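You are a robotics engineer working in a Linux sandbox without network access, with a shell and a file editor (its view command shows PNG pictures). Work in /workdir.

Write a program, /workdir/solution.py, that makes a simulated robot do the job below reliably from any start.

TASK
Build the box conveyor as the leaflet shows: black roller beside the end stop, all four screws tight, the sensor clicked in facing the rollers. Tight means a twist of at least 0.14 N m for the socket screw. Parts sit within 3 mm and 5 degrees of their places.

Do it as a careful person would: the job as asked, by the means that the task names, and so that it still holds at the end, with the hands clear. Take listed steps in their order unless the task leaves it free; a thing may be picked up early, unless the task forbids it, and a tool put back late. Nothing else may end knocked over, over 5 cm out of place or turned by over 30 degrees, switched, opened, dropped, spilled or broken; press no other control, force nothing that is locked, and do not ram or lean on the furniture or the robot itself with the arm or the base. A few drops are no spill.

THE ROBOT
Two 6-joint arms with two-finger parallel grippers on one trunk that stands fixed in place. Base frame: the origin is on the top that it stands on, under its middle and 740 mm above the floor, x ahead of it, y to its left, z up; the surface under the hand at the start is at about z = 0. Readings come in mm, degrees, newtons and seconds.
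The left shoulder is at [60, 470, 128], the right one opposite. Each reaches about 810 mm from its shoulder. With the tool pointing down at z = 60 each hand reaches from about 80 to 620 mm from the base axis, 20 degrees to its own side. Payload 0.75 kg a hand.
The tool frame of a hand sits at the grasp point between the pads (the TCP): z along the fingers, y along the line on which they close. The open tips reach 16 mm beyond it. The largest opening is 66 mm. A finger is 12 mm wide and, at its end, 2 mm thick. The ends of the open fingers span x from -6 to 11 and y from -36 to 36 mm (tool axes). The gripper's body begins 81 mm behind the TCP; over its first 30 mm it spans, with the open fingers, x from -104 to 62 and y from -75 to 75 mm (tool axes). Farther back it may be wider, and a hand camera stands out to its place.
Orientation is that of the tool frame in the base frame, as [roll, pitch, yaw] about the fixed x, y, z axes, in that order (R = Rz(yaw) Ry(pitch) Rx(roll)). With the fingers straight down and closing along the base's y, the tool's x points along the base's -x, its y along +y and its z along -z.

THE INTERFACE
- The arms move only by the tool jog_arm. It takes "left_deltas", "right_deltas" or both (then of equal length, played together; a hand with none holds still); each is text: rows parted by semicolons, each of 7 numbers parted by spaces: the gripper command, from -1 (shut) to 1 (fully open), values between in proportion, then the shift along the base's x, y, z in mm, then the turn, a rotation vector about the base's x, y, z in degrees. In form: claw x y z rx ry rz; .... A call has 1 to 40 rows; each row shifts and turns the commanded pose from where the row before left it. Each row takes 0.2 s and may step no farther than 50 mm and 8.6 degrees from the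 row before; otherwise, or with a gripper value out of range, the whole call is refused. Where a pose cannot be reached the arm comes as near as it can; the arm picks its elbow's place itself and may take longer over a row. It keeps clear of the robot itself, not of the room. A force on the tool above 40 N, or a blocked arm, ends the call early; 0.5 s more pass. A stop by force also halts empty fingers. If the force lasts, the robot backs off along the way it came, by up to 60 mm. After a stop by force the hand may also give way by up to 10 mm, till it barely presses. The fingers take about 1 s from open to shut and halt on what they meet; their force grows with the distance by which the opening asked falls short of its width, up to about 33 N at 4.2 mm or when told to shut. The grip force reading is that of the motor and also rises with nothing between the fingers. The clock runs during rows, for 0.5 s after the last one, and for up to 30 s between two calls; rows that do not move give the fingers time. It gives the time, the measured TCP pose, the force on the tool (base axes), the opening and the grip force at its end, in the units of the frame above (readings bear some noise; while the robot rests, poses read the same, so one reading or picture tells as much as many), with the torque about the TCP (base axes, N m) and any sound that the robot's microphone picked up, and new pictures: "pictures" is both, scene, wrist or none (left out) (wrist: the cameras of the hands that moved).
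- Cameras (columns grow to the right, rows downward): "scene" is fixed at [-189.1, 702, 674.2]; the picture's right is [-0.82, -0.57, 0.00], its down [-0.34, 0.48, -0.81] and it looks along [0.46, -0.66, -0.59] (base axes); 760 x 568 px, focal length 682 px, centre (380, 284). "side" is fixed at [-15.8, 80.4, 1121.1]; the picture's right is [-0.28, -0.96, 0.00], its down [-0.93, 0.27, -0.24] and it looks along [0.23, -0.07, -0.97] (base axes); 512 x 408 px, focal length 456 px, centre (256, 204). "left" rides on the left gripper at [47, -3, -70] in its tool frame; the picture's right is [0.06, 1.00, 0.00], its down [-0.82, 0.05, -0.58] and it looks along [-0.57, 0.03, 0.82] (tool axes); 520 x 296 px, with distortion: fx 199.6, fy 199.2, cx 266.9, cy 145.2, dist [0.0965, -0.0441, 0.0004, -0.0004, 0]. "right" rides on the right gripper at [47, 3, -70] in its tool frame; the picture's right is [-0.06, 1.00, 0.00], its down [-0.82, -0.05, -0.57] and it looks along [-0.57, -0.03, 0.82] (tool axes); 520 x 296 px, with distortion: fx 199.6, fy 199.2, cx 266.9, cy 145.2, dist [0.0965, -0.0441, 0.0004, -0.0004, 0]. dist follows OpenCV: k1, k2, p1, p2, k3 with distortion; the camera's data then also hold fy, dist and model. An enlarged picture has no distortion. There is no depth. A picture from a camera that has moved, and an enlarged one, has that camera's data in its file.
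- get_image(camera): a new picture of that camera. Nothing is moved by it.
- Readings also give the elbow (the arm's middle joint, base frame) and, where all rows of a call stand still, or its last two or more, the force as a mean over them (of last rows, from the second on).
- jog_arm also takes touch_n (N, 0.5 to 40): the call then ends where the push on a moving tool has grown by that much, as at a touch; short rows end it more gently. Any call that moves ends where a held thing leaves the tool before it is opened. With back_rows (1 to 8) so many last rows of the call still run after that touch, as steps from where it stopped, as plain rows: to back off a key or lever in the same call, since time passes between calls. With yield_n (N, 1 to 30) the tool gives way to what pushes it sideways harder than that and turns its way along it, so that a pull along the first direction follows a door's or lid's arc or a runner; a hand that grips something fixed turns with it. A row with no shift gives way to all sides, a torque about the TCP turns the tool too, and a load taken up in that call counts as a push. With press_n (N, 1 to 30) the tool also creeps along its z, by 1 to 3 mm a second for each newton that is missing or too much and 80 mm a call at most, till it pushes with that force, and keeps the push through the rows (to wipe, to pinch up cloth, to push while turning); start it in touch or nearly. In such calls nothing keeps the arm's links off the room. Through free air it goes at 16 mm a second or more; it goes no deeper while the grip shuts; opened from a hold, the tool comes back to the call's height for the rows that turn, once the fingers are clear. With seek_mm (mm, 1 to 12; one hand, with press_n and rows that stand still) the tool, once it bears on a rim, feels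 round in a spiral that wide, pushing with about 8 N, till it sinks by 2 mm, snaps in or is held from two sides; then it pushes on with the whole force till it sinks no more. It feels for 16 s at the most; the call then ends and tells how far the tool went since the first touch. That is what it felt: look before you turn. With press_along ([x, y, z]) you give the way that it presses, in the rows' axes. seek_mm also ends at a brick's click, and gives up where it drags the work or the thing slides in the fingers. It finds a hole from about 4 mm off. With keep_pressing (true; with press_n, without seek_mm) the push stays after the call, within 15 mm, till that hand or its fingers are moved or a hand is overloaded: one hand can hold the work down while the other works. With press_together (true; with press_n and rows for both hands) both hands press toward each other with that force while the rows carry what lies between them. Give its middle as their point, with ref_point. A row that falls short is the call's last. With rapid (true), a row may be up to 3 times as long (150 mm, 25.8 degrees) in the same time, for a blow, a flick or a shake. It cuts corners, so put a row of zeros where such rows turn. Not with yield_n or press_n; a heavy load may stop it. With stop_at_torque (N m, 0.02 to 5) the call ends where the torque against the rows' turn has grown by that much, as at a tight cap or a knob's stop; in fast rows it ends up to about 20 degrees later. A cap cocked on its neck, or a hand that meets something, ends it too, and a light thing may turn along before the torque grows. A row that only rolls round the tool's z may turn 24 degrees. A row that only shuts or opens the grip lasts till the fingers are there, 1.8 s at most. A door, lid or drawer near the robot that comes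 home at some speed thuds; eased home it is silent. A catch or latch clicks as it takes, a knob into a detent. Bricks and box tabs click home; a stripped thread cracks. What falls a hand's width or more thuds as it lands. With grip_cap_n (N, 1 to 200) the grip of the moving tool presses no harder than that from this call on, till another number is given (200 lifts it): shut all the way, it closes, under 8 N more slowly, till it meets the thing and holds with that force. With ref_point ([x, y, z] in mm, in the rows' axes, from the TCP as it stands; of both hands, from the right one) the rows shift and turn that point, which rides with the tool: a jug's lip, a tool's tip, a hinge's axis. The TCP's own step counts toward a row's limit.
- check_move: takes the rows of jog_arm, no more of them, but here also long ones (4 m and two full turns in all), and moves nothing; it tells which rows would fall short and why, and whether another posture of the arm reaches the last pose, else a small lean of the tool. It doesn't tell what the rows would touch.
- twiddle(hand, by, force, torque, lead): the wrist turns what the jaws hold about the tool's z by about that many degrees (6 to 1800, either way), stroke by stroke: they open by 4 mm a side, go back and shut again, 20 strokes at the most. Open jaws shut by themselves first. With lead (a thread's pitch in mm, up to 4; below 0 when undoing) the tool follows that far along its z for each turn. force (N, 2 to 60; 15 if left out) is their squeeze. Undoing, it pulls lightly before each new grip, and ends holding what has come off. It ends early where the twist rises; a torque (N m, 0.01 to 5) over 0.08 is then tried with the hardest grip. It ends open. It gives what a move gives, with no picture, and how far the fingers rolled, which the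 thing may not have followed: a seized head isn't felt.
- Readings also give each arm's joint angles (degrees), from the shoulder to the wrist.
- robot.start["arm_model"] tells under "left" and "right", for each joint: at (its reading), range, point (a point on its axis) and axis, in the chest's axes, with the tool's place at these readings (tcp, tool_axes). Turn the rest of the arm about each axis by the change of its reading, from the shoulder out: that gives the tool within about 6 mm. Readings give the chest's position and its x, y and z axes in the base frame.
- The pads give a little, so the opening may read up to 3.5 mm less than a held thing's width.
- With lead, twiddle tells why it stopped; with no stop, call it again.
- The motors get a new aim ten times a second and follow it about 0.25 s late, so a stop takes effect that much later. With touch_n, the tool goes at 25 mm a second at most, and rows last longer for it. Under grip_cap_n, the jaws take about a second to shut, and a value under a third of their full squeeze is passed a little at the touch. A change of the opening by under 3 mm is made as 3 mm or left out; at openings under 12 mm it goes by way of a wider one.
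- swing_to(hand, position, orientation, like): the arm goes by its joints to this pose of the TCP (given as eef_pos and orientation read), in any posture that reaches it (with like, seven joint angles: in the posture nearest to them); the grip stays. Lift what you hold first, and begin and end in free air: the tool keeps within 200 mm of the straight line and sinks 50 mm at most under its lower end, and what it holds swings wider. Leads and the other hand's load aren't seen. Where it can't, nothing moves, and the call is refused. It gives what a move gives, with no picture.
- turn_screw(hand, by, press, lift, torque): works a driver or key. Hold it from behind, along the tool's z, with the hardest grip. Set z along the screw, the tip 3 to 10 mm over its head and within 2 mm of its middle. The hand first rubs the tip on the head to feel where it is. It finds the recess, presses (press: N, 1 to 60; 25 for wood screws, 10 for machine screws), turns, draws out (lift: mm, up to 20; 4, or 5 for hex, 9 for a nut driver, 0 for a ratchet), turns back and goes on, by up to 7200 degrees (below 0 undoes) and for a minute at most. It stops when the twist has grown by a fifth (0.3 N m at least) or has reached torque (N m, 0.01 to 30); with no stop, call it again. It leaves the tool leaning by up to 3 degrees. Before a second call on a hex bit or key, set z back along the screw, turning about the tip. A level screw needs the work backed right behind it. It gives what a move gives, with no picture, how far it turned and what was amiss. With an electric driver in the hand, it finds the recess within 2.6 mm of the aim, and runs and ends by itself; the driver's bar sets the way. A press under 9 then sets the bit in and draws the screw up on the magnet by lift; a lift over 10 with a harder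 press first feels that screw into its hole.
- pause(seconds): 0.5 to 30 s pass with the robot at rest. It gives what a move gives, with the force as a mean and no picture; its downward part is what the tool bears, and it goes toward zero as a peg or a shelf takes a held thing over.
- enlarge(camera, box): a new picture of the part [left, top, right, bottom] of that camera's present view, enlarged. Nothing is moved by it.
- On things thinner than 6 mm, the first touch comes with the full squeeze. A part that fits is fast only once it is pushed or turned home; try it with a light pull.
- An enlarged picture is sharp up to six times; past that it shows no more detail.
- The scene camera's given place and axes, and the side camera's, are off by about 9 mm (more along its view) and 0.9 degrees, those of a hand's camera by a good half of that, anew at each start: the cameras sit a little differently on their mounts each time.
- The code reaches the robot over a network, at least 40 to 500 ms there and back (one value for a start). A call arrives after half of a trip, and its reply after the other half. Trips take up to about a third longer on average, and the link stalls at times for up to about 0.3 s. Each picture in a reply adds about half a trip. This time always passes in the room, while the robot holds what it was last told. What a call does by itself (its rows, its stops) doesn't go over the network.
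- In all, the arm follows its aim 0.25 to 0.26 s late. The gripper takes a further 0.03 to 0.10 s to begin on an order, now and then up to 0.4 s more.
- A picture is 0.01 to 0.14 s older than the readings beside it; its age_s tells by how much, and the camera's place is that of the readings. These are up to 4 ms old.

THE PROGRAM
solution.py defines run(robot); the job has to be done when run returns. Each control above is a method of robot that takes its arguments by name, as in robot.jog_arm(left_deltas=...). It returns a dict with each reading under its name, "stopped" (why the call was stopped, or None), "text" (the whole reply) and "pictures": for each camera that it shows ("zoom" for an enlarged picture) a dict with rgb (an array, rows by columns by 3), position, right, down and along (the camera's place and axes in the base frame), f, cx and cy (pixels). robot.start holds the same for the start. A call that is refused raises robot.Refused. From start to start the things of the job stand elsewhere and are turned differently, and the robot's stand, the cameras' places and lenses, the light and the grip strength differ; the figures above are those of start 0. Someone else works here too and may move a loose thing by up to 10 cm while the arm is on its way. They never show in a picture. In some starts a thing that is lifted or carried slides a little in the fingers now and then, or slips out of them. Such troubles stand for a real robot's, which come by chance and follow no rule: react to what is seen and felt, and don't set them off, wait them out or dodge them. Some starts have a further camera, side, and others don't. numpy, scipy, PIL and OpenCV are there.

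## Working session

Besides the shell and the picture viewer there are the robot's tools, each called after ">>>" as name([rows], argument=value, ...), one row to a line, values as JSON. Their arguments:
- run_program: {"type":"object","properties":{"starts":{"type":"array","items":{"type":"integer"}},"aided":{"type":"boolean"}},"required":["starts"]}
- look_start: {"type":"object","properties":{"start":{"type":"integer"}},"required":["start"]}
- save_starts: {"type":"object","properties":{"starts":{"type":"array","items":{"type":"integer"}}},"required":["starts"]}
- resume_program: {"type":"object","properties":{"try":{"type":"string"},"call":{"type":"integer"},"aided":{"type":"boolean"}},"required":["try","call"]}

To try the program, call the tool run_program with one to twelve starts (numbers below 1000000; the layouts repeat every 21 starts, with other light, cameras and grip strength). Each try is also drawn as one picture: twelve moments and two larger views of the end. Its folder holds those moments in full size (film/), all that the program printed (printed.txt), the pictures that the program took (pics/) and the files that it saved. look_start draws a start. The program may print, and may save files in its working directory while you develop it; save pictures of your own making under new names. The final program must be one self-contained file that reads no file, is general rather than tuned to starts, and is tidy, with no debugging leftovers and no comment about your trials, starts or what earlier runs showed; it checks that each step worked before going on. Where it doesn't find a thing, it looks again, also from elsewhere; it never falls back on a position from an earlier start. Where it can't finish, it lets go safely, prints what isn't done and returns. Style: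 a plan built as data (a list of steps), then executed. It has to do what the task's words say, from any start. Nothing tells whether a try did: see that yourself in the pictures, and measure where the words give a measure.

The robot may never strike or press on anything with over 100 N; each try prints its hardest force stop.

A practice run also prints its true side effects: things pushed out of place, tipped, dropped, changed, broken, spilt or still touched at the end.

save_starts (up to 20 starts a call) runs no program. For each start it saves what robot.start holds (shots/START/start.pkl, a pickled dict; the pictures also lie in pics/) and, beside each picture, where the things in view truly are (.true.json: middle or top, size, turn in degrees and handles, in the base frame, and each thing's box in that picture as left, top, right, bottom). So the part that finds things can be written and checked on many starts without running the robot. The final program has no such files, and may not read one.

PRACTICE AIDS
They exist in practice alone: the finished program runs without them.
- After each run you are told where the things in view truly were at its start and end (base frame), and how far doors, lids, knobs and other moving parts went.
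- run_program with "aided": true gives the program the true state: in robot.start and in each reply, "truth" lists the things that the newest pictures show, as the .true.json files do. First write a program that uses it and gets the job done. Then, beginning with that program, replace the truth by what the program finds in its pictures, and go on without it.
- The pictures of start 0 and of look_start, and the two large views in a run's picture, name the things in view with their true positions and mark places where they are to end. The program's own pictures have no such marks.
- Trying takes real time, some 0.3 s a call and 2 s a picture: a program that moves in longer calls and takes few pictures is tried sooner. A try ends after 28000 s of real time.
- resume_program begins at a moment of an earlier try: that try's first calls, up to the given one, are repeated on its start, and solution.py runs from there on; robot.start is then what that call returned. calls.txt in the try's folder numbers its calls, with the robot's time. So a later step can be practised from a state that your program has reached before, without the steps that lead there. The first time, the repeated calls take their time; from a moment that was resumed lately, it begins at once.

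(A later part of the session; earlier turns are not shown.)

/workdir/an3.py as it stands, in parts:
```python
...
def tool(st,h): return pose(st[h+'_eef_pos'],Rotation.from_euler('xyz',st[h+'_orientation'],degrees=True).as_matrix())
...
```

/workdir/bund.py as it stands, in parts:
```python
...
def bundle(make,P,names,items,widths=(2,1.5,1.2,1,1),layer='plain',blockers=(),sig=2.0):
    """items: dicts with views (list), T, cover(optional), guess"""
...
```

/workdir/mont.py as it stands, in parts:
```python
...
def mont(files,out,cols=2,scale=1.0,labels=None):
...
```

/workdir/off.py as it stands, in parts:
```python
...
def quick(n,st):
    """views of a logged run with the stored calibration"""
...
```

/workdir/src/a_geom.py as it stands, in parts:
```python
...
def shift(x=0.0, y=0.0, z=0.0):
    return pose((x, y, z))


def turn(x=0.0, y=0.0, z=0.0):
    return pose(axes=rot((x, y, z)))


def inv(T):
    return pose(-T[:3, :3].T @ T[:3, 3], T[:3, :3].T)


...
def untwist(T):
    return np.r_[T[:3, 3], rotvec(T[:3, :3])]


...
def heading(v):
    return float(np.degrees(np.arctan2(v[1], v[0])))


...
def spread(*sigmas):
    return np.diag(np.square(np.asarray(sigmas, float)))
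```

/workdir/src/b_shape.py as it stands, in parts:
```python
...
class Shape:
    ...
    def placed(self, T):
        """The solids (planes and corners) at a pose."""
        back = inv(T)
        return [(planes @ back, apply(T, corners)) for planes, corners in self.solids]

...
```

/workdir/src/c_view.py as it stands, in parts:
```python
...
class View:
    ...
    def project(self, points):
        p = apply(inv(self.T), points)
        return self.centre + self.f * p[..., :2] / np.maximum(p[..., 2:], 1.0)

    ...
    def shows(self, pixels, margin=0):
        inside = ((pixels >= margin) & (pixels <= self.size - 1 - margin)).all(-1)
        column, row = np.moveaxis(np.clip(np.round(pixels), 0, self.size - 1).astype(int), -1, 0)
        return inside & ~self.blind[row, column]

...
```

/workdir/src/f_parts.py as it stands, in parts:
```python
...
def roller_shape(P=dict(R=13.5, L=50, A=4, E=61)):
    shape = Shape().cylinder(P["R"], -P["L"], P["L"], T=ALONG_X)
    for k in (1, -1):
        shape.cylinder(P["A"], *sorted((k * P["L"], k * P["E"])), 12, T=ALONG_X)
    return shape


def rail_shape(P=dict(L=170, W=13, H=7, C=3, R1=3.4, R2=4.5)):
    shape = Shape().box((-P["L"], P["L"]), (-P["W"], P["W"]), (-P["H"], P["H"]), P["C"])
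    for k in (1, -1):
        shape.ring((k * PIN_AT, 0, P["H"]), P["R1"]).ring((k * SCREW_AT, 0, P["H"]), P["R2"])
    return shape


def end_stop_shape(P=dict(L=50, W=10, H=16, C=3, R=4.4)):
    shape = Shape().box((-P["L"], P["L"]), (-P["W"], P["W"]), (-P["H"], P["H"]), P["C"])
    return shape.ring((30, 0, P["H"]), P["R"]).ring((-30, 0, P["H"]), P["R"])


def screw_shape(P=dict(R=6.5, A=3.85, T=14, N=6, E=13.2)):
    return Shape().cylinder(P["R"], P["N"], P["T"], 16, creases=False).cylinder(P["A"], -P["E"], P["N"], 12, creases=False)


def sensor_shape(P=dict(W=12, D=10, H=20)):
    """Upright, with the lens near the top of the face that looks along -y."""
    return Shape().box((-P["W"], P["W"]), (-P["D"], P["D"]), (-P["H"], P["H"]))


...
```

```bash
cd /workdir && cat src/e_calib.py src/f_parts.py src/g_eye.py
```

```text
# ---------------------------------------------------------------- what the readings miss


class Calibration:
    """A Kalman filter for the errors of one arm: a step at each joint, sag, and a part that holds only near by."""

    NEARBY = np.array([0.35, 0.35, 0.35, 0.1, 0.1, 0.1])

    def __init__(self, links):
        self.links = links
        sigmas = [np.r_[1.5, 1.5, 1.5, 0.5 + 1.8 * axis] for axis in JOINT_AXES]
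        sigmas[0] = [8, 8, 4, 0.6, 0.6, 2.5]
        self.cover = spread(*np.ravel(sigmas), 1, 1, 1, 1, *self.NEARBY)
        self.x = np.zeros(len(self.cover))
        self.last = np.eye(4)

    def model(self, reading):
        """The true pose of the tool, and how it depends on the errors (in the tool's axes)."""
        frames, tool = self.links.chain(self.links.joints(reading))
        axes = np.einsum("jab,jb->ja", frames[:, :3, :3], JOINT_AXES)
        levers = (np.cross(tool[:3, 3] - frames[:, :3, 3], (0, 0, -1)) * axes).sum(1) / 500
        sag = np.r_[0, self.x[36:40] * levers[1:5], 0]
        T, before, bent = np.eye(4), np.eye(4), []
        for j, frame in enumerate(frames):
            T = T @ inv(before) @ frame @ turn(*JOINT_AXES[j] * sag[j]) @ twist(self.x[6 * j:6 * j + 6])
            before = frame
            bent.append(T)
        T = T @ inv(before) @ reading @ twist(self.x[40:])
        steps = [adjoint(inv(T) @ frame) for frame in bent]
        return T, np.hstack(steps + [steps[j][:, 3:] @ JOINT_AXES[j][:, None] * levers[j] for j in range(1, 5)] + [np.eye(6)])

    def true(self, reading):
        return self.model(reading)[0]

    def reading_for(self, goal):
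        reading = goal
        for _ in range(4):
            reading = reading @ inv(self.true(reading)) @ goal
        return reading

    def doubt(self, reading):
        self.travel(reading)
        H = self.model(reading)[1]
        return H @ self.cover @ H.T

    def travel(self, reading):
        way = gap_to(self.last, reading)
        keep = np.exp(-np.linalg.norm(way[:3]) / 200 - np.linalg.norm(way[3:]) / 50)
        self.x[40:] *= keep
        self.cover[40:] *= keep
        self.cover[:, 40:] *= keep
        self.cover[40:, 40:] += spread(*self.NEARBY) * (1 - keep ** 2)
        self.last = reading

    def learn(self, reading, error, information):
        """Takes in a measured error of the tool's pose (tool axes)."""
        H = self.model(reading)[1]
        noise = np.linalg.inv(information / 4 + 1e-6 * np.eye(6)) + spread(0.08, 0.08, 0.08, 0.03, 0.03, 0.03)
        gain = self.cover @ H.T @ np.linalg.inv(H @ self.cover @ H.T + noise)
        self.x += gain @ error
        self.cover -= gain @ H @ self.cover
        self.cover = (self.cover + self.cover.T) / 2
# ---------------------------------------------------------------- the kit
# The frame's x runs towards the end stop, its y towards the sensor socket; its origin lies between the four screws.

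WALL_TOP, END_WALL_TOP, SOCKET_TOP, FLOOR = 50.0, 39.8, 55.8, 5.8
SLOTS = np.arange(-150.0, 151.0, 50.0)
RAIL_LINE, SCREW_AT, PIN_AT = 68.9, 125.0, 75.0
SOCKET, END_WALL = (25.0, 98.0), 190.1
X, Y, Z = np.eye(3)
ALONG_X = turn(y=90)


def frame_wall(shape, side):
    """One of the two long walls: notches for the axles, pins and screw holes for a rail."""
    inner, back, outer = side * np.array([53.9, 61.85, 82.05])
    first, last, top, low, bevel = -177.8, 199.9, WALL_TOP, WALL_TOP - 14, WALL_TOP - 2
    shape.box((first, last), (inner, outer), (0, low), weight=0).box((first, last), (back, outer), (0, top), weight=0)
    shape.edge((first, outer, top), (last, outer, top), Z, side * Y)
    shape.edge((first, outer, 0), (last, outer, 0), -Z, side * Y, weight=0.2)
    shape.edge((first, inner, FLOOR), (180.2, inner, FLOOR), Z, -side * Y, weight=0.2)
    shape.edge((first, inner, FLOOR), (first, inner, top), -X, -side * Y, weight=0.5)
    for x, normal in ((first, -X), (last, X)):
        shape.edge((x, outer, top), (x, inner, top), Z, normal)
        shape.edge((x, outer, 0), (x, outer, top), normal, side * Y, weight=0.5)
    for a, b in zip(np.r_[first, SLOTS + 6.2], np.r_[SLOTS - 6.2, last]):
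        shape.box((a, b), (inner, back), (0, top), weight=0)
        shape.box((max(a - 1.8, first), min(b + 1.8, last)), (inner, back), (0, bevel), weight=0)
        shape.edge((a, inner, top), (b, inner, top), Z, -side * Y)
    for x in SLOTS:
        for k in (1, -1):
            slope = unit((-k, 0, 1))
            shape.edge((x + k * 6.2, inner, top), (x + k * 6.2, back, top), Z, slope)
            shape.edge((x + k * 4.4, inner, bevel), (x + k * 4.4, back, bevel), slope, -k * X)
            shape.edge((x + k * 4.4, inner, bevel), (x + k * 4.4, inner, low), -side * Y, -k * X)
        shape.edge((x - 4.4, inner, low), (x + 4.4, inner, low), Z, -side * Y)
        shape.edge((x - 6.2, back, top), (x + 6.2, back, top), Z, -side * Y)
    for k in (1, -1):
        shape.ring((k * SCREW_AT, side * RAIL_LINE, top), 4.2).ring((k * SCREW_AT, side * 30, 7.5), 4, weight=0.5)
        shape.cylinder(2.85, top, top + 8.3, 12, T=shift(k * PIN_AT, side * RAIL_LINE), creases=False)


def frame_shape():
    shape = Shape()
    for side in (1, -1):
        frame_wall(shape, side)
        shape.cylinder(3.75, END_WALL_TOP, END_WALL_TOP + 17, 12, T=shift(END_WALL, side * 30), creases=False)
        x = END_WALL + side * 9.85
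        shape.edge((x, -53.9, END_WALL_TOP), (x, 53.9, END_WALL_TOP), Z, side * X)
    shape.box((180.25, 199.9), (-53.9, 53.9), (0, END_WALL_TOP), weight=0).box((-177.8, 199.9), (-54, 54), (0, FLOOR), weight=0)
    shape.edge((-177.8, -53.9, FLOOR), (-177.8, 53.9, FLOOR), Z, -X, weight=0.5)
    shape.box((-18, 18), (-15.9, 15.9), (WALL_TOP - 14, SOCKET_TOP), T=shift(*SOCKET))
    mouth = np.c_[np.add(rectangle((-12.4, 12.4), (-10.9, 10.9)), SOCKET), np.full(4, SOCKET_TOP)]
    for a, b in zip(mouth, np.roll(mouth, -1, 0)):
        shape.edge(a, b, Z, Z)
    return shape


def finger_shape(gap):
    shape = Shape()
    for side in (1, -1):
        base, root, tip = (side * (gap / 2 + np.array(ys)) for ys in ((3.5, 25), (3.4, 18.6), (0.35, 2.0)))
        shape.prism(rectangle((-16, 18.1), root), -31, 16, upper=rectangle((-2.6, 7.5), tip), creases=False)
        shape.prism(rectangle((-27, 29), base), -48, -31, upper=rectangle((-18, 20), root), weight=0)
        shape.box((-27, 29), base, (-80, -48), weight=0)
    return shape


def roller_shape(P=dict(R=13.5, L=50, A=4, E=61)):
    shape = Shape().cylinder(P["R"], -P["L"], P["L"], T=ALONG_X)
    for k in (1, -1):
        shape.cylinder(P["A"], *sorted((k * P["L"], k * P["E"])), 12, T=ALONG_X)
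    return shape


def rail_shape(P=dict(L=170, W=13, H=7, C=3, R1=3.4, R2=4.5)):
    shape = Shape().box((-P["L"], P["L"]), (-P["W"], P["W"]), (-P["H"], P["H"]), P["C"])
    for k in (1, -1):
        shape.ring((k * PIN_AT, 0, P["H"]), P["R1"]).ring((k * SCREW_AT, 0, P["H"]), P["R2"])
    return shape


def end_stop_shape(P=dict(L=50, W=10, H=16, C=3, R=4.4)):
    shape = Shape().box((-P["L"], P["L"]), (-P["W"], P["W"]), (-P["H"], P["H"]), P["C"])
    return shape.ring((30, 0, P["H"]), P["R"]).ring((-30, 0, P["H"]), P["R"])


def screw_shape(P=dict(R=6.5, A=3.85, T=14, N=6, E=13.2)):
    return Shape().cylinder(P["R"], P["N"], P["T"], 16, creases=False).cylinder(P["A"], -P["E"], P["N"], 12, creases=False)


def sensor_shape(P=dict(W=12, D=10, H=20)):
    """Upright, with the lens near the top of the face that looks along -y."""
    return Shape().box((-P["W"], P["W"]), (-P["D"], P["D"]), (-P["H"], P["H"]))


def rest_shape(length, P=dict(W=68, B=6, I=53, O=63, T=27, E=0)):
    shape = Shape().box((-length / 2, length / 2), (-P["W"], P["W"]), (0, P["B"]))
    for k in (1, -1):
        shape.box((-length / 2 + P["E"], length / 2 - P["E"]), (k * P["I"], k * P["O"]), (P["B"], P["T"]), weight=0.5)
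    return shape


def holder_shape(P=dict(L=97.5, W=34, B=6, V=18, T=22, A=-97.5, C=65, D=42, U=18, E=97.5)):
    shape = Shape().box((-P["L"], P["L"]), (-P["W"], P["W"]), (0, P["B"])).box((P["A"], P["C"]), (-P["V"], P["V"]), (P["B"], P["T"]))
    return shape.box((P["C"], P["E"]), (-P["U"], P["U"]), (P["B"], P["D"]))


FRAME = frame_shape()
FRAME_BLOCKS = (Shape().box((-178, 200), (54, 82), (0, WALL_TOP)).box((-178, 200), (-54, -82), (0, WALL_TOP))
                .box((180, 200), (-54, 54), (0, END_WALL_TOP)).box((-18, 18), (-16, 16), (WALL_TOP - 14, SOCKET_TOP), T=shift(*SOCKET)))
# ---------------------------------------------------------------- a hand's camera


class Eye:
    """Turns a hand camera's pictures into views whose poses are corrected for the errors of arm and mount."""

    def __init__(self, calibration, mount):
        self.calibration = calibration
        self.nominal = self.mount = mount
        self.gains = np.ones(3)

    def tune(self, pictures, gap):
        """Finds the colour cast, and the camera's true place from where the open fingers appear."""
        self.gains = white_balance(pictures)
        views = [View(p, self.nominal, self.gains) for p in pictures]
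        A = adjoint(self.nominal)
        cover = A @ spread(4, 4, 4, 0.35, 0.35, 0.35) @ A.T
        wide = [v for v in views if v.f < 300]
        for view in wide:
            view.blind[200:] = True
        starts = [self.nominal @ shift(x, y) @ inv(self.nominal) for x, y in ((0, 0), (6, 0), (-6, 0), (0, 6), (0, -6))]
        fits = [Fit(finger_shape(gap), wide, T, 2 * cover, layer="dark", widths=(12, 6, 3, 1.5)) for T in starts]
        fit = Fit(finger_shape(gap), views, np.eye(4), cover, layer="dark", widths=(3, 2, 1.2), start=max(fits, key=lambda f: f.support).T)
        self.mount = inv(fit.T) @ self.nominal
        return fit.share

    def view(self, picture, gap):
        view = View(picture, self.mount, self.gains)
        view.fingers = view.silhouette(finger_shape(gap).placed(np.eye(4)), 1.5 + view.f / 150)
        view.blind = view.fingers.copy()
        view.reading = camera_pose(picture) @ inv(self.nominal)
        self.correct([view])
        return view

    def correct(self, views):
        for view in views:
            view.tool = self.calibration.true(view.reading)
            view.T = view.tool @ self.mount

    def align(self, views, shape, T, blockers=(), start=None):
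        """Improves the calibration from views, taken at one pose, of a shape that stands at T."""
        self.correct(views)
        A = adjoint(inv(T) @ views[0].tool)
        cover = 2 * A @ self.calibration.doubt(views[0].reading) @ A.T
        blur = np.sqrt(np.trace(cover[:3, :3])) * min(v.f for v in views) / 250
        widths = [w for w in (12, 7, 4) if w < 2.5 * blur] + [2.5, 1.5, 1.0]
        fit = Fit(shape, views, T, cover, blockers, widths=widths, start=start)
        if fit.share > 0.45 and fit.support > 25:
            self.calibration.learn(views[0].reading, untwist(inv(views[0].tool) @ T @ inv(fit.T) @ views[0].tool), A.T @ fit.information @ A)
            self.correct(views)
        return fit


class Chart:
    """A colour layer of several views, laid out on a level plane."""

    def __init__(self, views, layer, z, box, cell):
        xs, ys = np.arange(box[0], box[1], cell), np.arange(box[2], box[3], cell)
        self.cell = cell
        self.points = np.stack(np.meshgrid(xs, ys, [z], indexing="ij"), -1)[:, :, 0]
        total, weights = np.zeros(self.points.shape[:2]), np.zeros(self.points.shape[:2])
        for view in views:
            pixels, rays = view.project(self.points), self.points - view.T[:3, 3]
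            weight = view.shows(pixels, 1) * (rays @ view.T[:3, 2] > 20) * (300 / np.linalg.norm(rays, axis=-1)) ** 4
            total += weight * view.sample(layer, pixels)
            weights += weight
        self.seen = weights > 0.02
        self.values = total / np.maximum(weights, 1e-9) * self.seen

    def matches(self, length, width, border, least, most):
        """Poses of the rectangles of this size that are most filled with the colour, and most free of it around."""
        reach = int((np.hypot(length, width) / 2 + border) / self.cell) + 1
        x, y = np.mgrid[-reach:reach + 1, -reach:reach + 1] * self.cell
        signed = ((2 * self.values - 1) * self.seen).astype(np.float32)
        best, yaws = np.full(signed.shape, -1.0), np.zeros(signed.shape)
        for yaw in np.arange(0, 180, np.clip(800 / length, 3, 20)):
            c, s = np.cos(yaw * RAD), np.sin(yaw * RAD)
            out = np.maximum(np.abs(x * c + y * s) - length / 2, np.abs(y * c - x * s) - width / 2)
            inside, around = ramp(out, self.cell / 2, -self.cell / 2), (out > self.cell / 2) & (out < border)
            score = cv2.filter2D(signed, -1, 0.65 * inside / inside.sum() - 0.35 * around / around.sum(), borderType=cv2.BORDER_CONSTANT)
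            yaws[score > best] = yaw
            best = np.maximum(best, score)
        found = []
        while len(found) < most and best.max() > least:
            at = np.unravel_index(best.argmax(), best.shape)
            found.append(pose(self.points[at], rot((0, 0, yaws[at]))))
            local = np.abs(apply(inv(found[-1]), self.points))
            best[(local[..., 0] < 0.6 * length) & (local[..., 1] < 0.8 * width)] = -1
        return found
```

```bash
cd /workdir && cat dev.py lg.py off.py bund.py xlib.py mont.py; cat body.py
```

```text
import glob,pickle,numpy as np,cv2,time
np.set_printoptions(precision=2,suppress=True,linewidth=200)
exec(open('/workdir/head.py').read())
for _f in sorted(glob.glob('/workdir/src/*.py')): exec(compile(open(_f).read(),_f,'exec'))
from lg import *
from mont import mont
def undist(p):
    if 'dist' not in p: return p
    K=np.array([[p['f'],0,p['cx']-.5],[0,p['fy'],p['cy']-.5],[0,0,1]]); s=1.25
    K2=np.array([[p['f']*s,0,p['cx']*s-.5],[0,p['f']*s,p['cy']*s-.5],[0,0,1]])
    m=cv2.initUndistortRectifyMap(K,np.array(p['dist']),None,K2,(650,370),cv2.CV_32FC1)
    q=dict(p); q['rgb']=cv2.remap(p['rgb'],m[0],m[1],cv2.INTER_CUBIC,borderMode=cv2.BORDER_REPLICATE); q.update(f=p['f']*s,cx=p['cx']*s,cy=p['cy']*s); del q['dist']
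    q['blind']=(m[0]<1)|(m[0]>518)|(m[1]<1)|(m[1]>294)
    return q
def draw(view,items,scale=1.5,blockers=(),img=None):
    im=cv2.resize(np.clip(view.rgb[:,:,::-1],0,255).astype(np.uint8) if img is None else img,None,fx=scale,fy=scale,interpolation=cv2.INTER_CUBIC).copy()
    for k,(shape,T) in enumerate(items):
        m=Marks(view,shape,T,2,blockers,'plain',3.0)
        for p in m.pixels: 
            x,y=np.round((p+.5)*scale-.5).astype(int); im[max(y,0):y+1,max(x,0):x+1]=[(0,0,255),(0,255,255),(255,0,255),(0,255,0),(255,255,0)][k%5]
            if scale>=1.5: im[max(y,0):y+2,max(x,0):x+2]=im[y,x]
    return im
def tool(st,h): return pose(st[h+'_eef_pos'],Rotation.from_euler('xyz',st[h+'_orientation'],degrees=True).as_matrix())
import pickle,glob,numpy as np,cv2
def rdir(n,s=None): return sorted(glob.glob('runs/%03d_start%s'%(n,'*' if s is None else s)))[0]
def load(n,s=None):
    return pickle.load(open(rdir(n,s)+'/log.pkl','rb'))
def bgr(e,c=None):
    P=e['pictures']; c=c or list(P)[0]
    return np.ascontiguousarray(P[c]['rgb'][:,:,::-1])
from dev import *
H=WALL_TOP
def sight_frame(views):
    T=Chart(views,'grey',H,(60,560,-450,450),4).matches(378,164,20,-1,1)[0]
    rng=np.random.default_rng(0); sg=np.array([18,10,10,2.5,2.5,2])
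    starts=[T@turn(z=180*k)@shift(-11,0,-H)@twist(rng.normal(size=6)*sg*(k>1)) for k in range(24)]
    return max((Fit(FRAME,views,G,spread(*1.5*sg),widths=(12,7,4,2.5)) for G in starts),key=lambda f:f.support-.6*f.count)
def setup(n,st,shape=None):
    L=load(n,st); eyes={}; V={}; F=None
    for h in('left','right'):
        K=Links(L[0]['arm_model'][h],np.array(L[0]['chest position']))
        eye=eyes[h]=Eye(Calibration(K),inv(tool(L[0],h))@camera_pose(L[0]['pictures'][h]))
        E=[e for e in L if e.get('cam')==h]; gap=lambda e:e['state'][h+'_finger_gap']; pic=lambda e:undist(list(e['pictures'].values())[0])
        sh=eye.tune([pic(e) for e in E if gap(e)>65][:8],66)
        V[h]=[]
        for e in E:
            v=eye.view(pic(e),gap(e)); v.e=e; v.blind|=pic(e).get('blind',False); V[h].append(v)
        vs=[v for v in V[h] if v.e['tag'] in('survey','first')]; vs=[vs[0],vs[1],vs[-1]]
        f=sight_frame(vs)
        if F is None: F=shift(*f.T[:2,3])@turn(z=heading(f.T[:3,0]))
        f2=eye.align(vs[-1:],FRAME,F,start=f.T); out=[]
        for rep in (0,):
          for v in V[h]:
            if v.f<300 and (v.e['tag']!='fing' or gap(v.e)>65):
                g=eye.align([v],FRAME,F); v.fit=g
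                if g.count>40: out.append('%.2f'%g.share)
        eye.correct(V[h])
        print(st,h,'fing %.2f'%sh,untwist(f.T),'%.2f %.2f |'%(f.share,f2.share),' '.join(out))
    return L,eyes,V,F
if __name__=='__main__':
    D={}
    for st in (0,1,6,7,11,15,17,19):
        t=time.time(); L,eyes,V,F=setup(8,st)
        D[st]=(F,{h:(eyes[h].mount,eyes[h].gains,eyes[h].calibration.x,eyes[h].calibration.cover) for h in eyes})
    print(time.time()-t); pickle.dump(D,open('cal8.pkl','wb'))
    mont([draw(v,[(FRAME,F)],1) for h in V for v in V[h] if v.e['tag'] in('first','survey')],'v/a.png',3)
def quick(n,st):
    """views of a logged run with the stored calibration"""
    F,C=pickle.load(open('cal%d.pkl'%n,'rb'))[st]; L=load(n,st); V={}
    for h in('left','right'):
        K=Links(L[0]['arm_model'][h],np.array(L[0]['chest position']))
        eye=Eye(Calibration(K),inv(tool(L[0],h))@camera_pose(L[0]['pictures'][h]))
        eye.mount,eye.gains,eye.calibration.x,eye.calibration.cover=C[h]; eye.calibration.x[40:]=0; V[h]=[]
        for e in L:
            if e.get('cam')==h: v=eye.view(e['pictures']['zoom'],e['state'][h+'_finger_gap']); v.e=e; v.eye=eye; V[h].append(v)
    return L,V,F
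from dev import *
def bundle(make,P,names,items,widths=(2,1.5,1.2,1,1),layer='plain',blockers=(),sig=2.0):
    """items: dicts with views (list), T, cover(optional), guess"""
    P=dict(P); P0=dict(P)
    for width in widths:
        S=make(P); rows=np.array(S.rows)
        dR=np.array([(np.array(make(dict(P,**{n:P[n]+.01})).rows)[:,:6]-rows[:,:6])/.01 for n in names])
        n=len(names); H=np.eye(n)/sig**2; g=np.array([P0[k]-P[k] for k in names])/sig**2; back=[]; sh=[]
        for it in items:
            Hp=np.zeros((6+n,6+n)); gp=np.zeros(6+n); sup=cnt=1e-6
            for v in it['views']:
                wd=width*it.get('k',1)
                m=Marks(v,S,it['T'],int(3*wd+2),it.get('blockers',blockers),layer)
                if not len(m.points): continue
                a,b=rows[:,:3],rows[:,3:6]; ab=b-a
                t=np.clip(np.einsum('prk,rk->pr',m.points[:,None]-a,ab)/(ab**2).sum(1),0,1)
                d=np.linalg.norm(a+t[...,None]*ab-m.points[:,None],axis=2); i=d.argmin(1); t=t[np.arange(len(i)),i]
                dp=dR[:,i,:3]*(1-t)[:,None]+dR[:,i,3:]*t[:,None]
                miss,J=m.misses(it['T']); J=np.c_[J,np.einsum('npk,pk->pn',dp,J[:,:3])]
                be=m.strengths*np.exp(-.5*(miss/wd)**2); tot=be.sum(1); w=m.weights*tot/(tot+.12); mean=(be*miss).sum(1)/(tot+1e-9)
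                Hp+=J.T@(J*w[:,None]); gp+=J.T@(w*mean); sup+=w.sum(); cnt+=m.weights.sum()
            pr=np.linalg.inv(it['cover']) if 'cover' in it else np.eye(6)*.01
            if 'cover' in it: gp[:6]-=pr@untwist(inv(it['guess'])@it['T'])
            A=np.linalg.inv(Hp[:6,:6]+pr); B=Hp[:6,6:]
            H+=Hp[6:,6:]-B.T@A@B; g+=gp[6:]-B.T@A@gp[:6]; back.append((A,B,gp[:6])); it['share']=sup/cnt; it['info']=Hp[:6,:6]; sh.append(sup/cnt)
        x=np.linalg.solve(H,g)
        for k,d in zip(names,x): P[k]+=d
        for it,(A,B,gp) in zip(items,back): it['T']=it['T']@twist(A@(gp-B@x))
    print('share %.3f'%np.mean(sh),' '.join('%s=%.2f'%(k,P[k]) for k in names))
    return P
import numpy as np, cv2, pickle, time
from scipy.spatial.transform import Rotation as Rot
LOG=[]
def rpy(o): return Rot.from_euler('xyz',o,degrees=True).as_matrix()
def down(yaw=0,pitch=0,roll=0):
    return Rot.from_euler('z',yaw,degrees=True).as_matrix()@np.diag([-1.,1,-1])@Rot.from_euler('yx',[pitch,roll],degrees=True).as_matrix()
class X:
    def __init__(s,robot):
        s.r=robot; s.last=robot.start
        s.cmd={h:(np.array(robot.start[h+'_eef_pos'],float),rpy(robot.start[h+'_orientation'])) for h in('left','right')}
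        s.g={'left':1,'right':1}
        s.log('start',robot.start)
    def log(s,tag,r,**k):
        d=dict(r); d['tag']=tag; d['cmd']={h:(p.copy(),R.copy()) for h,(p,R) in s.cmd.items()}; d['wall']=time.time(); d.update(k); LOG.append(d)
        if 'left_eef_pos' in r: s.last=r
        return r
    def pose(s,h): return np.array(s.last[h+'_eef_pos']),rpy(s.last[h+'_orientation'])
    def go(s,h,p=None,R=None,g=None,step=30,rstep=7,still=2,tag='go',pictures='none',**k):
        p0,R0=s.cmd[h]
        p=p0 if p is None else np.array(p,float); R=R0 if R is None else R
        if g is not None: s.g[h]=g
        d=p-p0; w=Rot.from_matrix(R@R0.T).as_rotvec(degrees=True)
        n=int(max(1,np.ceil(np.linalg.norm(d)/step),np.ceil(np.linalg.norm(w)/rstep)))
        rows=['%.3f %.3f %.3f %.3f %.4f %.4f %.4f'%(s.g[h],*(d/n),*(w/n))]*n+['%.3f 0 0 0 0 0 0'%s.g[h]]*still
        r=s.r.jog_arm(**{h+'_deltas':';'.join(rows)},pictures=pictures,**k)
        s.cmd[h]=(p,R)
        if r['stopped']: print('STOP',r['stopped'])
        return s.log(tag,r,hand=h)
    def rows(s,h,rows,tag='rows',pictures='none',**k):
        p,R=s.cmd[h]
        for q in rows:
            p=p+np.array(q[1:4]); R=Rot.from_rotvec(q[4:7],degrees=True).as_matrix()@R; s.g[h]=q[0]
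        r=s.r.jog_arm(**{h+'_deltas':';'.join(' '.join('%.4f'%v for v in q) for q in rows)},pictures=pictures,**k)
        s.cmd[h]=(p,R)
        if r['stopped']: print('STOP',r['stopped'])
        return s.log(tag,r,hand=h)
    def pic(s,c,tag='pic'): return s.log(tag,s.r.get_image(camera=c),cam=c,state={k:v for k,v in s.last.items() if k not in('pictures','truth')})
    def zoom(s,c,b,tag='zoom'): return s.log(tag,s.r.enlarge(camera=c,box=[int(v) for v in b]),cam=c,box=b,state={k:v for k,v in s.last.items() if k not in('pictures','truth')})
    def save(s): pickle.dump(LOG,open('log.pkl','wb'))
import sys,cv2,numpy as np
def mont(files,out,cols=2,scale=1.0,labels=None):
    ims=[cv2.imread(f) if isinstance(f,str) else f for f in files]
    ims=[cv2.resize(i,None,fx=scale,fy=scale,interpolation=cv2.INTER_CUBIC if scale>1 else cv2.INTER_AREA) for i in ims]
    h=max(i.shape[0] for i in ims);w=max(i.shape[1] for i in ims)
    rows=(len(ims)+cols-1)//cols
    M=np.zeros((rows*h,cols*w,3),np.uint8)
    for k,i in enumerate(ims):
        i=i.copy()
        t=labels[k] if labels else (files[k] if isinstance(files[k],str) else str(k))
        cv2.putText(i,str(t)[-40:],(3,14),cv2.FONT_HERSHEY_SIMPLEX,0.45,(0,255,255),1)
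        M[k//cols*h:k//cols*h+i.shape[0],k%cols*w:k%cols*w+i.shape[1]]=i
    cv2.imwrite(out,M)
if __name__=='__main__':
    mont(sys.argv[4:],sys.argv[1],int(sys.argv[2]),float(sys.argv[3]))
def tool(st,h): return pose(st[h+'_eef_pos'],Rotation.from_euler('xyz',st[h+'_orientation'],degrees=True).as_matrix())
def run(robot):
    x=X(robot); h='right'
    try:
        x.go('left',[300,300,250],down())
        x.go(h,[330,-100,130],down())
        for tag,d,n,m in (('zero',[0,0,0,0,0,0],8,1),('x.1',[.1,0,0,0,0,0],50,1),('x.1s',[.1,0,0,0,0,0],30,3),('y.2',[0,.2,0,0,0,0],50,1),('z',[0,0,-.5,0,0,0],60,1),('rz',[0,0,0,0,0,.05],30,1)):
            for k in range(n): x.rows(h,[[1]+d]+[[1,0,0,0,0,0,0]]*(m-1),tag=tag)
    finally:
        x.save()
```

View /workdir/start0/pics/000_scene.png

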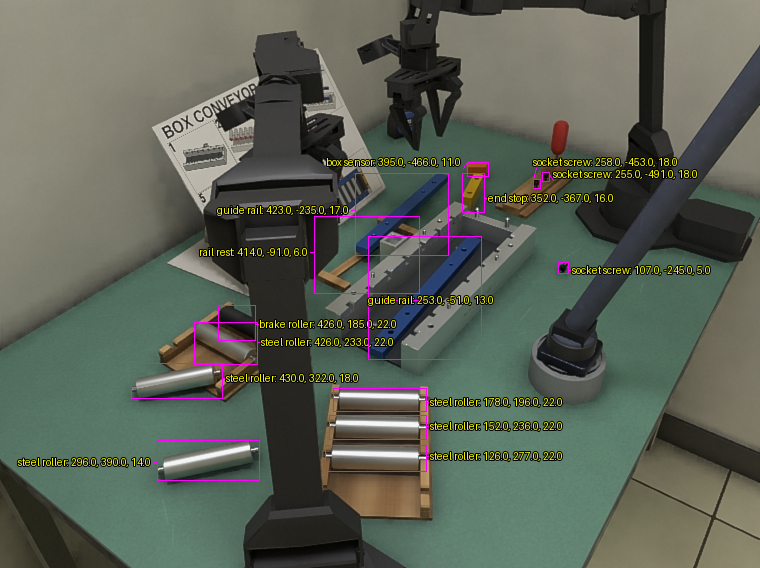

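View /workdir/start0/pics/000_side.png

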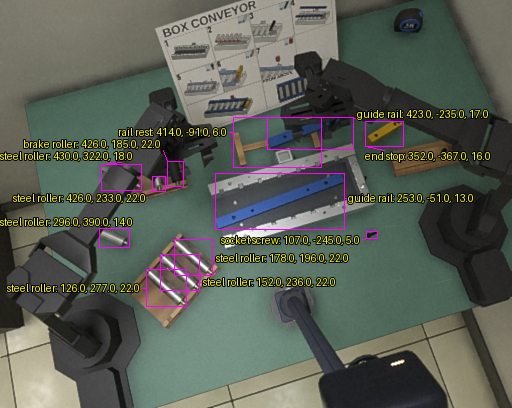

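```bash
cd /workdir && python3 tr.py 0 7 && ls v | head -50; ls runs; cat tr.py
```

```text
--- 0
   box sensor [395.0, -466.0, 11.0] -73.0 82  
   brake roller [426.0, 185.0, 22.0] -91.0 0  
   end stop [352.0, -367.0, 16.0] -165.0 0  
   guide rail [253.0, -51.0, 13.0] -86.0 0  
   guide rail [423.0, -235.0, 17.0] 97.0 3  
   rail rest [414.0, -91.0, 6.0] -93.0 0  [216.0, 92.0, 12.0]
   socket screw [107.0, -245.0, 5.0] -143.0 81  
   socket screw [242.0, -274.0, 5.0] -145.0 81  
   socket screw [255.0, -491.0, 18.0] -94.0 0  
   socket screw [258.0, -453.0, 18.0] -94.0 0  
   steel roller [126.0, 277.0, 22.0] -57.0 0  
   steel roller [152.0, 236.0, 22.0] -57.0 0  
   steel roller [178.0, 196.0, 22.0] -57.0 0  
   steel roller [296.0, 390.0, 14.0] 140.0 0  
   steel roller [426.0, 233.0, 22.0] -91.0 0  
   steel roller [430.0, 322.0, 18.0] -44.0 6  
--- 7
   box sensor [400.0, -359.0, 11.0] 122.0 82  
   brake roller [429.0, 225.0, 20.0] 60.0 0  
   end stop [405.0, -281.0, 16.0] -129.0 0  
   guide rail [181.0, 31.0, 7.0] 79.0 0  
   guide rail [521.0, -32.0, 19.0] -90.0 0  
   roller rest [416.0, 293.0, 14.0] -91.0 0  [140.0, 136.0, 27.0]
   socket screw [170.0, -229.0, 18.0] -81.0 0  
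   socket screw [176.0, -266.0, 18.0] -81.0 0  
   socket screw [182.0, -304.0, 18.0] -81.0 0  
   socket screw [323.0, -483.0, 5.0] 60.0 81  
   steel roller [198.0, 263.0, 22.0] -106.0 0  
   steel roller [211.0, 309.0, 22.0] -106.0 0  
   steel roller [225.0, 355.0, 22.0] -106.0 0  
   steel roller [356.0, 462.0, 14.0] 16.0 0  
   steel roller [416.0, 293.0, 22.0] -91.0 0  
   steel roller [417.0, 341.0, 22.0] -91.0 0  
a.png
b.png
c.png
002_start2
003_start7
004_start2
005_start2
006_start2
006_start23
006_start44
007_start6
008_start0
008_start1
008_start11
008_start15
008_start17
008_start19
008_start6
008_start7
009_start10
009_start3
010_start3
import json,glob,sys
def truth(s):
    T={}
    for f in glob.glob(f'shots/{s}/pics/*.true.json'):
        for t in json.load(open(f))['things']:
            T[(t['name'],tuple(t.get('centre',t.get('top',()))))]=t
    return [T[k] for k in sorted(T)]
if __name__=='__main__':
  for s in sys.argv[1:]:
    print('---',s)
    for t in truth(s): print('  ',t['name'],t.get('centre'),t['yaw'],t['tilt'],{k:v for k,v in t.items() if k not in('name','centre','yaw','tilt','box','size','foot_top_z')} or '', t['size'] if t['name'] not in ('steel roller','brake roller','guide rail','end stop','socket screw','box sensor') else '')
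```

```bash
cd /workdir && cat > t.py <<'E'
from off import *
for st in (0,1,6,7,11,15,17,19):
    L,V,F=quick(8,st)
    print(st,untwist(F)[[0,1,5]],[ (h[0],v.e['thing']['name'][:9],int(v.f)) for h in V for v in V[h] if v.e['tag']=='closez'])
print(L[0]['things'][0]); print(L[0].keys())
E
python3 t.py
```

```text
0 [272.4  -65.15 -89.49] [('r', 'socket sc', 752), ('r', 'socket sc', 752), ('r', 'socket sc', 752), ('r', 'box senso', 752)]
1 [327.43   3.61 -86.49] [('r', 'socket sc', 752), ('r', 'socket sc', 752), ('r', 'socket sc', 752), ('r', 'box senso', 752)]
6 [270.02 -55.   -88.03] [('r', 'socket sc', 752), ('r', 'socket sc', 752), ('r', 'socket sc', 752), ('r', 'box senso', 752)]
7 [300.95  -1.44 -87.57] [('r', 'socket sc', 752), ('r', 'socket sc', 752), ('r', 'socket sc', 752), ('r', 'box senso', 752)]
11 [269.25 -56.49 -88.83] [('r', 'socket sc', 752), ('r', 'socket sc', 752), ('r', 'socket sc', 752), ('r', 'box senso', 752)]
15 [308.25  -7.4  -88.61] [('r', 'socket sc', 752), ('r', 'socket sc', 752), ('r', 'socket sc', 752), ('r', 'box senso', 752)]
17 [304.64 -29.62 -93.27] [('r', 'socket sc', 752), ('r', 'socket sc', 752), ('r', 'socket sc', 752)]
19 [305.18  45.83 -87.5 ] [('r', 'socket sc', 752), ('r', 'socket sc', 752), ('r', 'socket sc', 752), ('r', 'box senso', 752)]
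('steel roller', [245.0, 513.0, 18.0], {'name': 'steel roller', 'centre': [245.0, 513.0, 18.0], 'size': [27.0, 122.0, 27.0], 'yaw': -44.0, 'tilt': 7, 'foot_top_z': [-2.0, 38.0]})
dict_keys(['stopped', 'text', 't', 'left_eef_pos', 'left_orientation', 'left_ft_force', 'left_wrist_torque', 'left_finger_gap', 'left_grip_force', 'left_joint angles', 'left_elbow', 'right_eef_pos', 'right_orientation', 'right_ft_force', 'right_wrist_torque', 'right_finger_gap', 'right_grip_force', 'right_joint angles', 'right_elbow', 'chest position', 'chest axes', 'truth', 'pictures', 'arm_model', 'tag', 'cmd', 'wall', 'things'])
```

```bash
cd /workdir && cat > t.py <<'E'
from off import *
ims=[]
for st in (0,1,6,7,11,15,19):
    L,V,F=quick(8,st)
    for v in V['right']:
        if v.e['tag']=='closez' and v.e['thing']['name']=='box sensor':
            ims.append(np.clip(v.rgb[:,:,::-1]*1.2,0,255).astype(np.uint8)); print(v.e['thing'])
mont(ims[:6],'v/a.png',3,0.9)
E
python3 t.py
```

```text
{'name': 'box sensor', 'centre': [395.0, -466.0, 11.0], 'size': [24.0, 24.0, 40.0], 'yaw': -73.0, 'tilt': 82, 'foot_top_z': [-4.0, 26.0]}
{'name': 'box sensor', 'centre': [346.0, -405.0, 11.0], 'size': [24.0, 24.0, 40.0], 'yaw': 22.0, 'tilt': 82, 'foot_top_z': [-4.0, 26.0]}
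{'name': 'box sensor', 'centre': [418.0, -455.0, 11.0], 'size': [24.0, 24.0, 40.0], 'yaw': -21.0, 'tilt': 82, 'foot_top_z': [-4.0, 26.0]}
{'name': 'box sensor', 'centre': [400.0, -359.0, 11.0], 'size': [24.0, 24.0, 40.0], 'yaw': 122.0, 'tilt': 82, 'foot_top_z': [-4.0, 26.0]}
{'name': 'box sensor', 'centre': [341.0, -313.0, 11.0], 'size': [24.0, 24.0, 40.0], 'yaw': -95.0, 'tilt': 82, 'foot_top_z': [-4.0, 26.0]}
{'name': 'box sensor', 'centre': [448.0, -463.0, 11.0], 'size': [24.0, 24.0, 40.0], 'yaw': 80.0, 'tilt': 82, 'foot_top_z': [-4.0, 26.0]}
{'name': 'box sensor', 'centre': [395.0, -383.0, 11.0], 'size': [24.0, 24.0, 40.0], 'yaw': 173.0, 'tilt': 82, 'foot_top_z': [-4.0, 26.0]}
```

View /workdir/v/a.png

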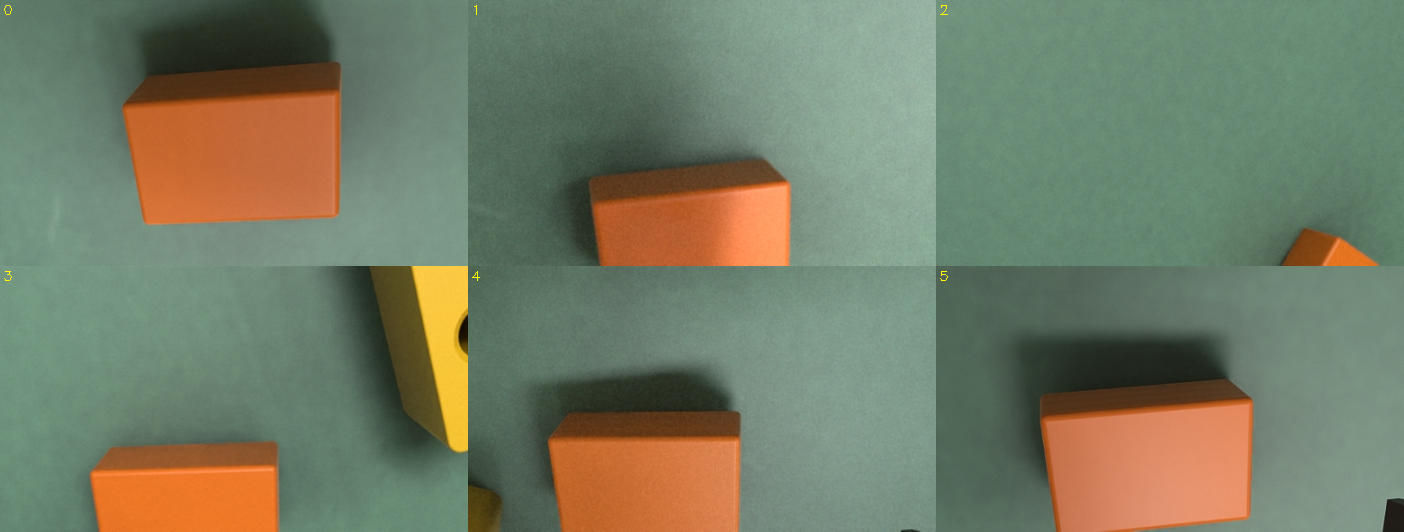

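```bash
cd /workdir && cat > tp.py <<'E'
from off import *
from bund import bundle
def truth_poses(t):
    c,y,tl,n=t['centre'],t['yaw'],t['tilt'],t['name']
    B=shift(*c)
    if 'roller' in n and 'rest' not in n: return [B@turn(z=y+90)@turn(y=k*tl) for k in ((1,-1) if tl else (1,))]
    if n=='guide rail': return [B@turn(z=y)@turn(y=k*tl) for k in ((1,-1) if tl else (1,))]
    if n=='end stop': return [B@turn(z=y+90)]
    if n=='socket screw': return [B] if tl<20 else [B@turn(z=a)@turn(y=tl) for a in range(0,360,30)]
    if n=='box sensor': return [B@turn(z=y+a)@turn(x=tl) for a in (0,90,180,270)]
    return [shift(c[0],c[1])@turn(z=y+a) for a in (0,180)]
def seeing(views,T,far=420):
    return [v for v in views if v.shows(v.project(T[:3,3]),-10) and np.linalg.norm(v.T[:3,3]-T[:3,3])<far and (T[:3,3]-v.T[:3,3])@v.T[:3,2]>30]
E
cat > t.py <<'E'
from tp import *
D={st:quick(8,st) for st in (0,1,6,7,11,15,17,19)}
def items(name,shape,cover,far=420,k=1):
    out=[]
    for st,(L,V,F) in D.items():
        vs=[v for h in V for v in V[h] if v.e['tag'] not in('fing','fingz')]
        for _,_,t in L[0]['things']:
            if t['name']!=name: continue
            G=truth_poses(t); w=seeing(vs,G[0],far)
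            if not w: continue
            bl=FRAME_BLOCKS.placed(F)
            fs=[Fit(shape,w,g,cover,bl,widths=(8,4,2.5,1.5)) for g in G]; i=np.argmax([f.support-.5*f.count for f in fs]); f=fs[i]
            if f.count>30: out.append(dict(views=w,T=f.T,guess=G[i],cover=cover,blockers=bl,t=t,st=st,k=k))
    return out
def rep(it):
    d=np.array([np.r_[i['T'][:3,3]-i['guess'][:3,3],untwist(inv(i['guess'])@i['T'])[3:],i['share']] for i in it]); print(len(it),'mean',d.mean(0),'sd',d.std(0),'minshare',d[:,6].min()); return d
it=items('steel roller',roller_shape(),spread(5,5,3,.01,2,3)); bundle(roller_shape,roller_shape.__defaults__[0],['R','L','A','E'],it); rep(it)
it=items('brake roller',roller_shape(),spread(5,5,3,.01,2,3)); bundle(roller_shape,roller_shape.__defaults__[0],['R','L','A','E'],it); rep(it)
it=items('guide rail',rail_shape(),spread(5,5,3,2,2,3)); bundle(rail_shape,rail_shape.__defaults__[0],['L','W','H','R1','R2'],it); rep(it)
it=items('end stop',end_stop_shape(),spread(5,5,3,2,2,3)); bundle(end_stop_shape,end_stop_shape.__defaults__[0],['L','W','H','R'],it); rep(it)
it=items('box sensor',sensor_shape(),spread(5,5,3,3,3,3),k=1.5); bundle(sensor_shape,sensor_shape.__defaults__[0],['W','D','H'],it); print(rep(it))
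for i in it: print(i['t']['yaw'],heading(i['T'][:3,2]),i['T'][2,2])
it=items('socket screw',screw_shape(),spread(4,4,2,6,6,.01),300,k=1.5); bundle(screw_shape,screw_shape.__defaults__[0],['R','A','T','N','E'],it); print(rep(it))
for i in it: print(i['st'],i['t']['yaw'],i['t']['tilt'],'%.0f'%heading(i['T'][:3,2]),'%.2f'%i['T'][2,2],len(i['views']),end=' | ')
E
time python3 t.py
```

```text
share 0.700 R=13.56 L=51.16 A=2.98 E=60.73
48 mean [ 1.77  3.37 -0.38 -0.    0.35  0.61  0.7 ] sd [10.62  6.94  4.7   0.01  2.17  3.09  0.09] minshare 0.47801936533217354
share 0.716 R=13.95 L=51.62 A=3.41 E=61.01
8 mean [ 2.92 10.41  0.82 -0.   -0.93  2.51  0.72] sd [9.26 9.28 3.69 0.01 1.23 2.34 0.09] minshare 0.5258288580779547
share 0.706 L=170.66 W=13.24 H=5.62 R1=2.83 R2=4.00
16 mean [ 2.8   6.46  2.45  1.14 -0.13  0.18  0.71] sd [ 8.32 12.42  3.18  6.76  1.94  2.74  0.13] minshare 0.48463553338574755
share 0.612 L=50.22 W=10.21 H=15.77 R=3.89
8 mean [11.3   3.97  0.49  1.08 -0.54  0.78  0.61] sd [7.94 4.71 1.9  2.59 1.31 1.47 0.14] minshare 0.38747770125922076
share 0.455 W=11.94 D=8.30 H=19.71
8 mean [ 2.84  1.31  6.22  1.75  1.24 -1.15  0.45] sd [4.4  6.57 4.68 6.76 3.7  6.79 0.09] minshare 0.31537602307348944
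[[  3.38  -0.32  12.26   7.74  -0.33  -7.19   0.52]
 [  1.17   1.32  13.98   6.87  -1.97  -3.95   0.4 ]
 [  3.6    0.16  -1.07  -0.67   9.53  -1.46   0.32]
 [  5.35   4.34   2.82   0.79  -2.39  -1.62   0.56]
 [  1.3    1.75   3.89   0.39   3.19  12.5    0.4 ]
 [  4.12   1.75   3.96  13.25  -0.92   6.89   0.38]
 [ -6.43 -12.13   5.87  -8.45   3.2   -6.75   0.55]
 [ 10.26  13.59   8.04  -5.91  -0.38  -7.63   0.52]]
-73.0 -73.80990690274834 0.005281273357309251
22.0 -160.1961870327101 0.021012404835736766
-21.0 -11.358619190904598 0.14662002189888296
122.0 -150.41628124494903 0.12589471116880893
-95.0 -1.7647851950205309 0.13832232868109132
80.0 -100.11944836562942 -0.09199201879796391
27.0 30.830472250497063 0.2793821473723461
173.0 -6.989927532937445 0.24050831757261415
share 0.518 R=6.45 A=3.91 T=14.26 N=6.30 E=12.34
28 mean [ 2.4   1.91  0.85 -2.25  0.6   0.01  0.52] sd [6.88 3.85 4.82 9.63 7.16 0.03 0.18] minshare 0.2739293777393148
[[  3.03  -1.8    5.16  -0.84  -0.98  -0.     0.27]
 [  1.01   3.29  11.21   2.06   6.67  -0.01   0.43]
 [  4.38  -0.98   1.24  -4.82  11.71   0.03   0.38]
 [ -0.84   0.47   2.97   3.99  -4.3    0.     0.45]
 [ -0.76   1.19   3.08  19.57   7.31  -0.01   0.38]
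 [ -1.09   3.18   3.79  10.27   7.95  -0.01   0.43]
 [ 17.58  10.1   10.93  -9.03  -3.86  -0.     0.71]
 [  6.41  -4.08  11.8  -13.33   0.91   0.08   0.55]
 [  2.73   3.23  -3.68   1.25  -4.5   -0.01   0.4 ]
 [  2.11   3.69  -4.54  -2.25  -3.02   0.02   0.47]
 [ -0.93   1.55   3.44   6.3  -14.3   -0.01   0.47]
 [ -3.99  -0.91  -1.13 -11.04   6.52   0.03   0.45]
 [ -2.2   -0.88  -1.91 -15.     5.84   0.02   0.44]
 [  1.74   0.22   0.94  -8.75  12.58   0.     0.46]
 [  0.88   0.22  -0.81   5.91  -8.86  -0.03   0.48]
 [  4.63   5.14 -10.35  -3.85  -9.05   0.     0.74]
 [  6.3   13.92  -1.12  -9.78   0.39   0.01   0.75]
 [  1.64   0.73  -0.96  -6.05  -3.31  -0.01   0.35]
 [  1.89   1.94   0.72   1.31  -1.17   0.     0.33]
 [ -2.99  -0.16  -1.65   8.32  17.46   0.04   0.38]
 [ -3.02  -3.49  -4.27 -14.03   4.38  -0.04   0.52]
 [  1.53   1.06   1.58   0.55  -1.39  -0.     0.38]
 [  0.64   1.41   0.13   5.65   0.83   0.     0.43]
 [-18.88   4.62  -5.11  11.43   5.95  -0.02   0.86]
 [ 12.2    8.55  -0.51 -10.15  -4.89   0.09   0.83]
 [  2.59  -2.03   3.37   6.66  -8.62  -0.03   0.4 ]
 [ 14.96   1.85  -0.92 -15.49  -0.43   0.03   0.88]
 [ 15.59   1.35   0.33 -21.84  -2.99  -0.     0.87]]
0 -143.0 81 1 0.17 2 | 0 -145.0 81 -92 0.04 2 | 0 -94.0 0 22 0.98 2 | 1 -57.0 0 -137 0.99 3 | 1 -57.0 0 -70 0.93 4 | 1 -57.0 0 -52 0.97 4 | 6 -121.0 81 -81 0.22 2 | 6 76.0 107 14 -0.30 3 | 6 -80.0 0 -164 1.00 5 | 6 -80.0 0 143 1.00 3 | 7 -81.0 0 -156 0.96 5 | 7 -81.0 0 59 0.98 5 | 7 -81.0 0 69 0.96 3 | 11 -102.0 0 35 0.96 4 | 11 150.0 81 -6 0.31 2 | 11 -88.0 81 -26 0.31 2 | 11 -124.0 81 -20 0.15 2 | 15 -70.0 0 119 0.99 3 | 15 -70.0 0 -132 1.00 4 | 15 -70.0 0 -25 0.94 4 | 17 -70.0 0 73 0.97 3 | 17 -70.0 0 -159 1.00 4 | 17 -70.0 0 -82 1.00 4 | 17 103.0 81 -131 0.05 2 | 19 -172.0 81 -50 0.24 2 | 19 -65.0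 0 -142 0.98 3 | 19 -65.0 0 92 0.96 2 | 19 -65.0 0 98 0.93 2 | 
real	0m11.422s
user	0m10.695s
sys	0m0.928s
```

```bash
cd /workdir && cat > t.py <<'E'
from off import *
L,V,F=quick(8,7)
ims=[np.clip(v.rgb[:,:,::-1]*1.1,0,255).astype(np.uint8) for h in V for v in V[h] if v.e['tag'] in('first','survey')]
print([(h[0],v.tool[:3,3].round()) for h in V for v in V[h] if v.e['tag'] in('first','survey')])
mont(ims,'v/a.png',3,1)
E
python3 t.py
```

```text
[('l', array([333., 249., 231.])), ('l', array([161., 238., 246.])), ('l', array([189., 402., 246.])), ('l', array([362., 435., 249.])), ('l', array([370., 241., 247.])), ('l', array([266.,  65., 243.])), ('r', array([333., -83., 238.])), ('r', array([ 165., -217.,  259.])), ('r', array([ 210., -385.,  256.])), ('r', array([ 386., -417.,  258.])), ('r', array([ 383., -213.,  258.])), ('r', array([262., -44., 259.]))]
```

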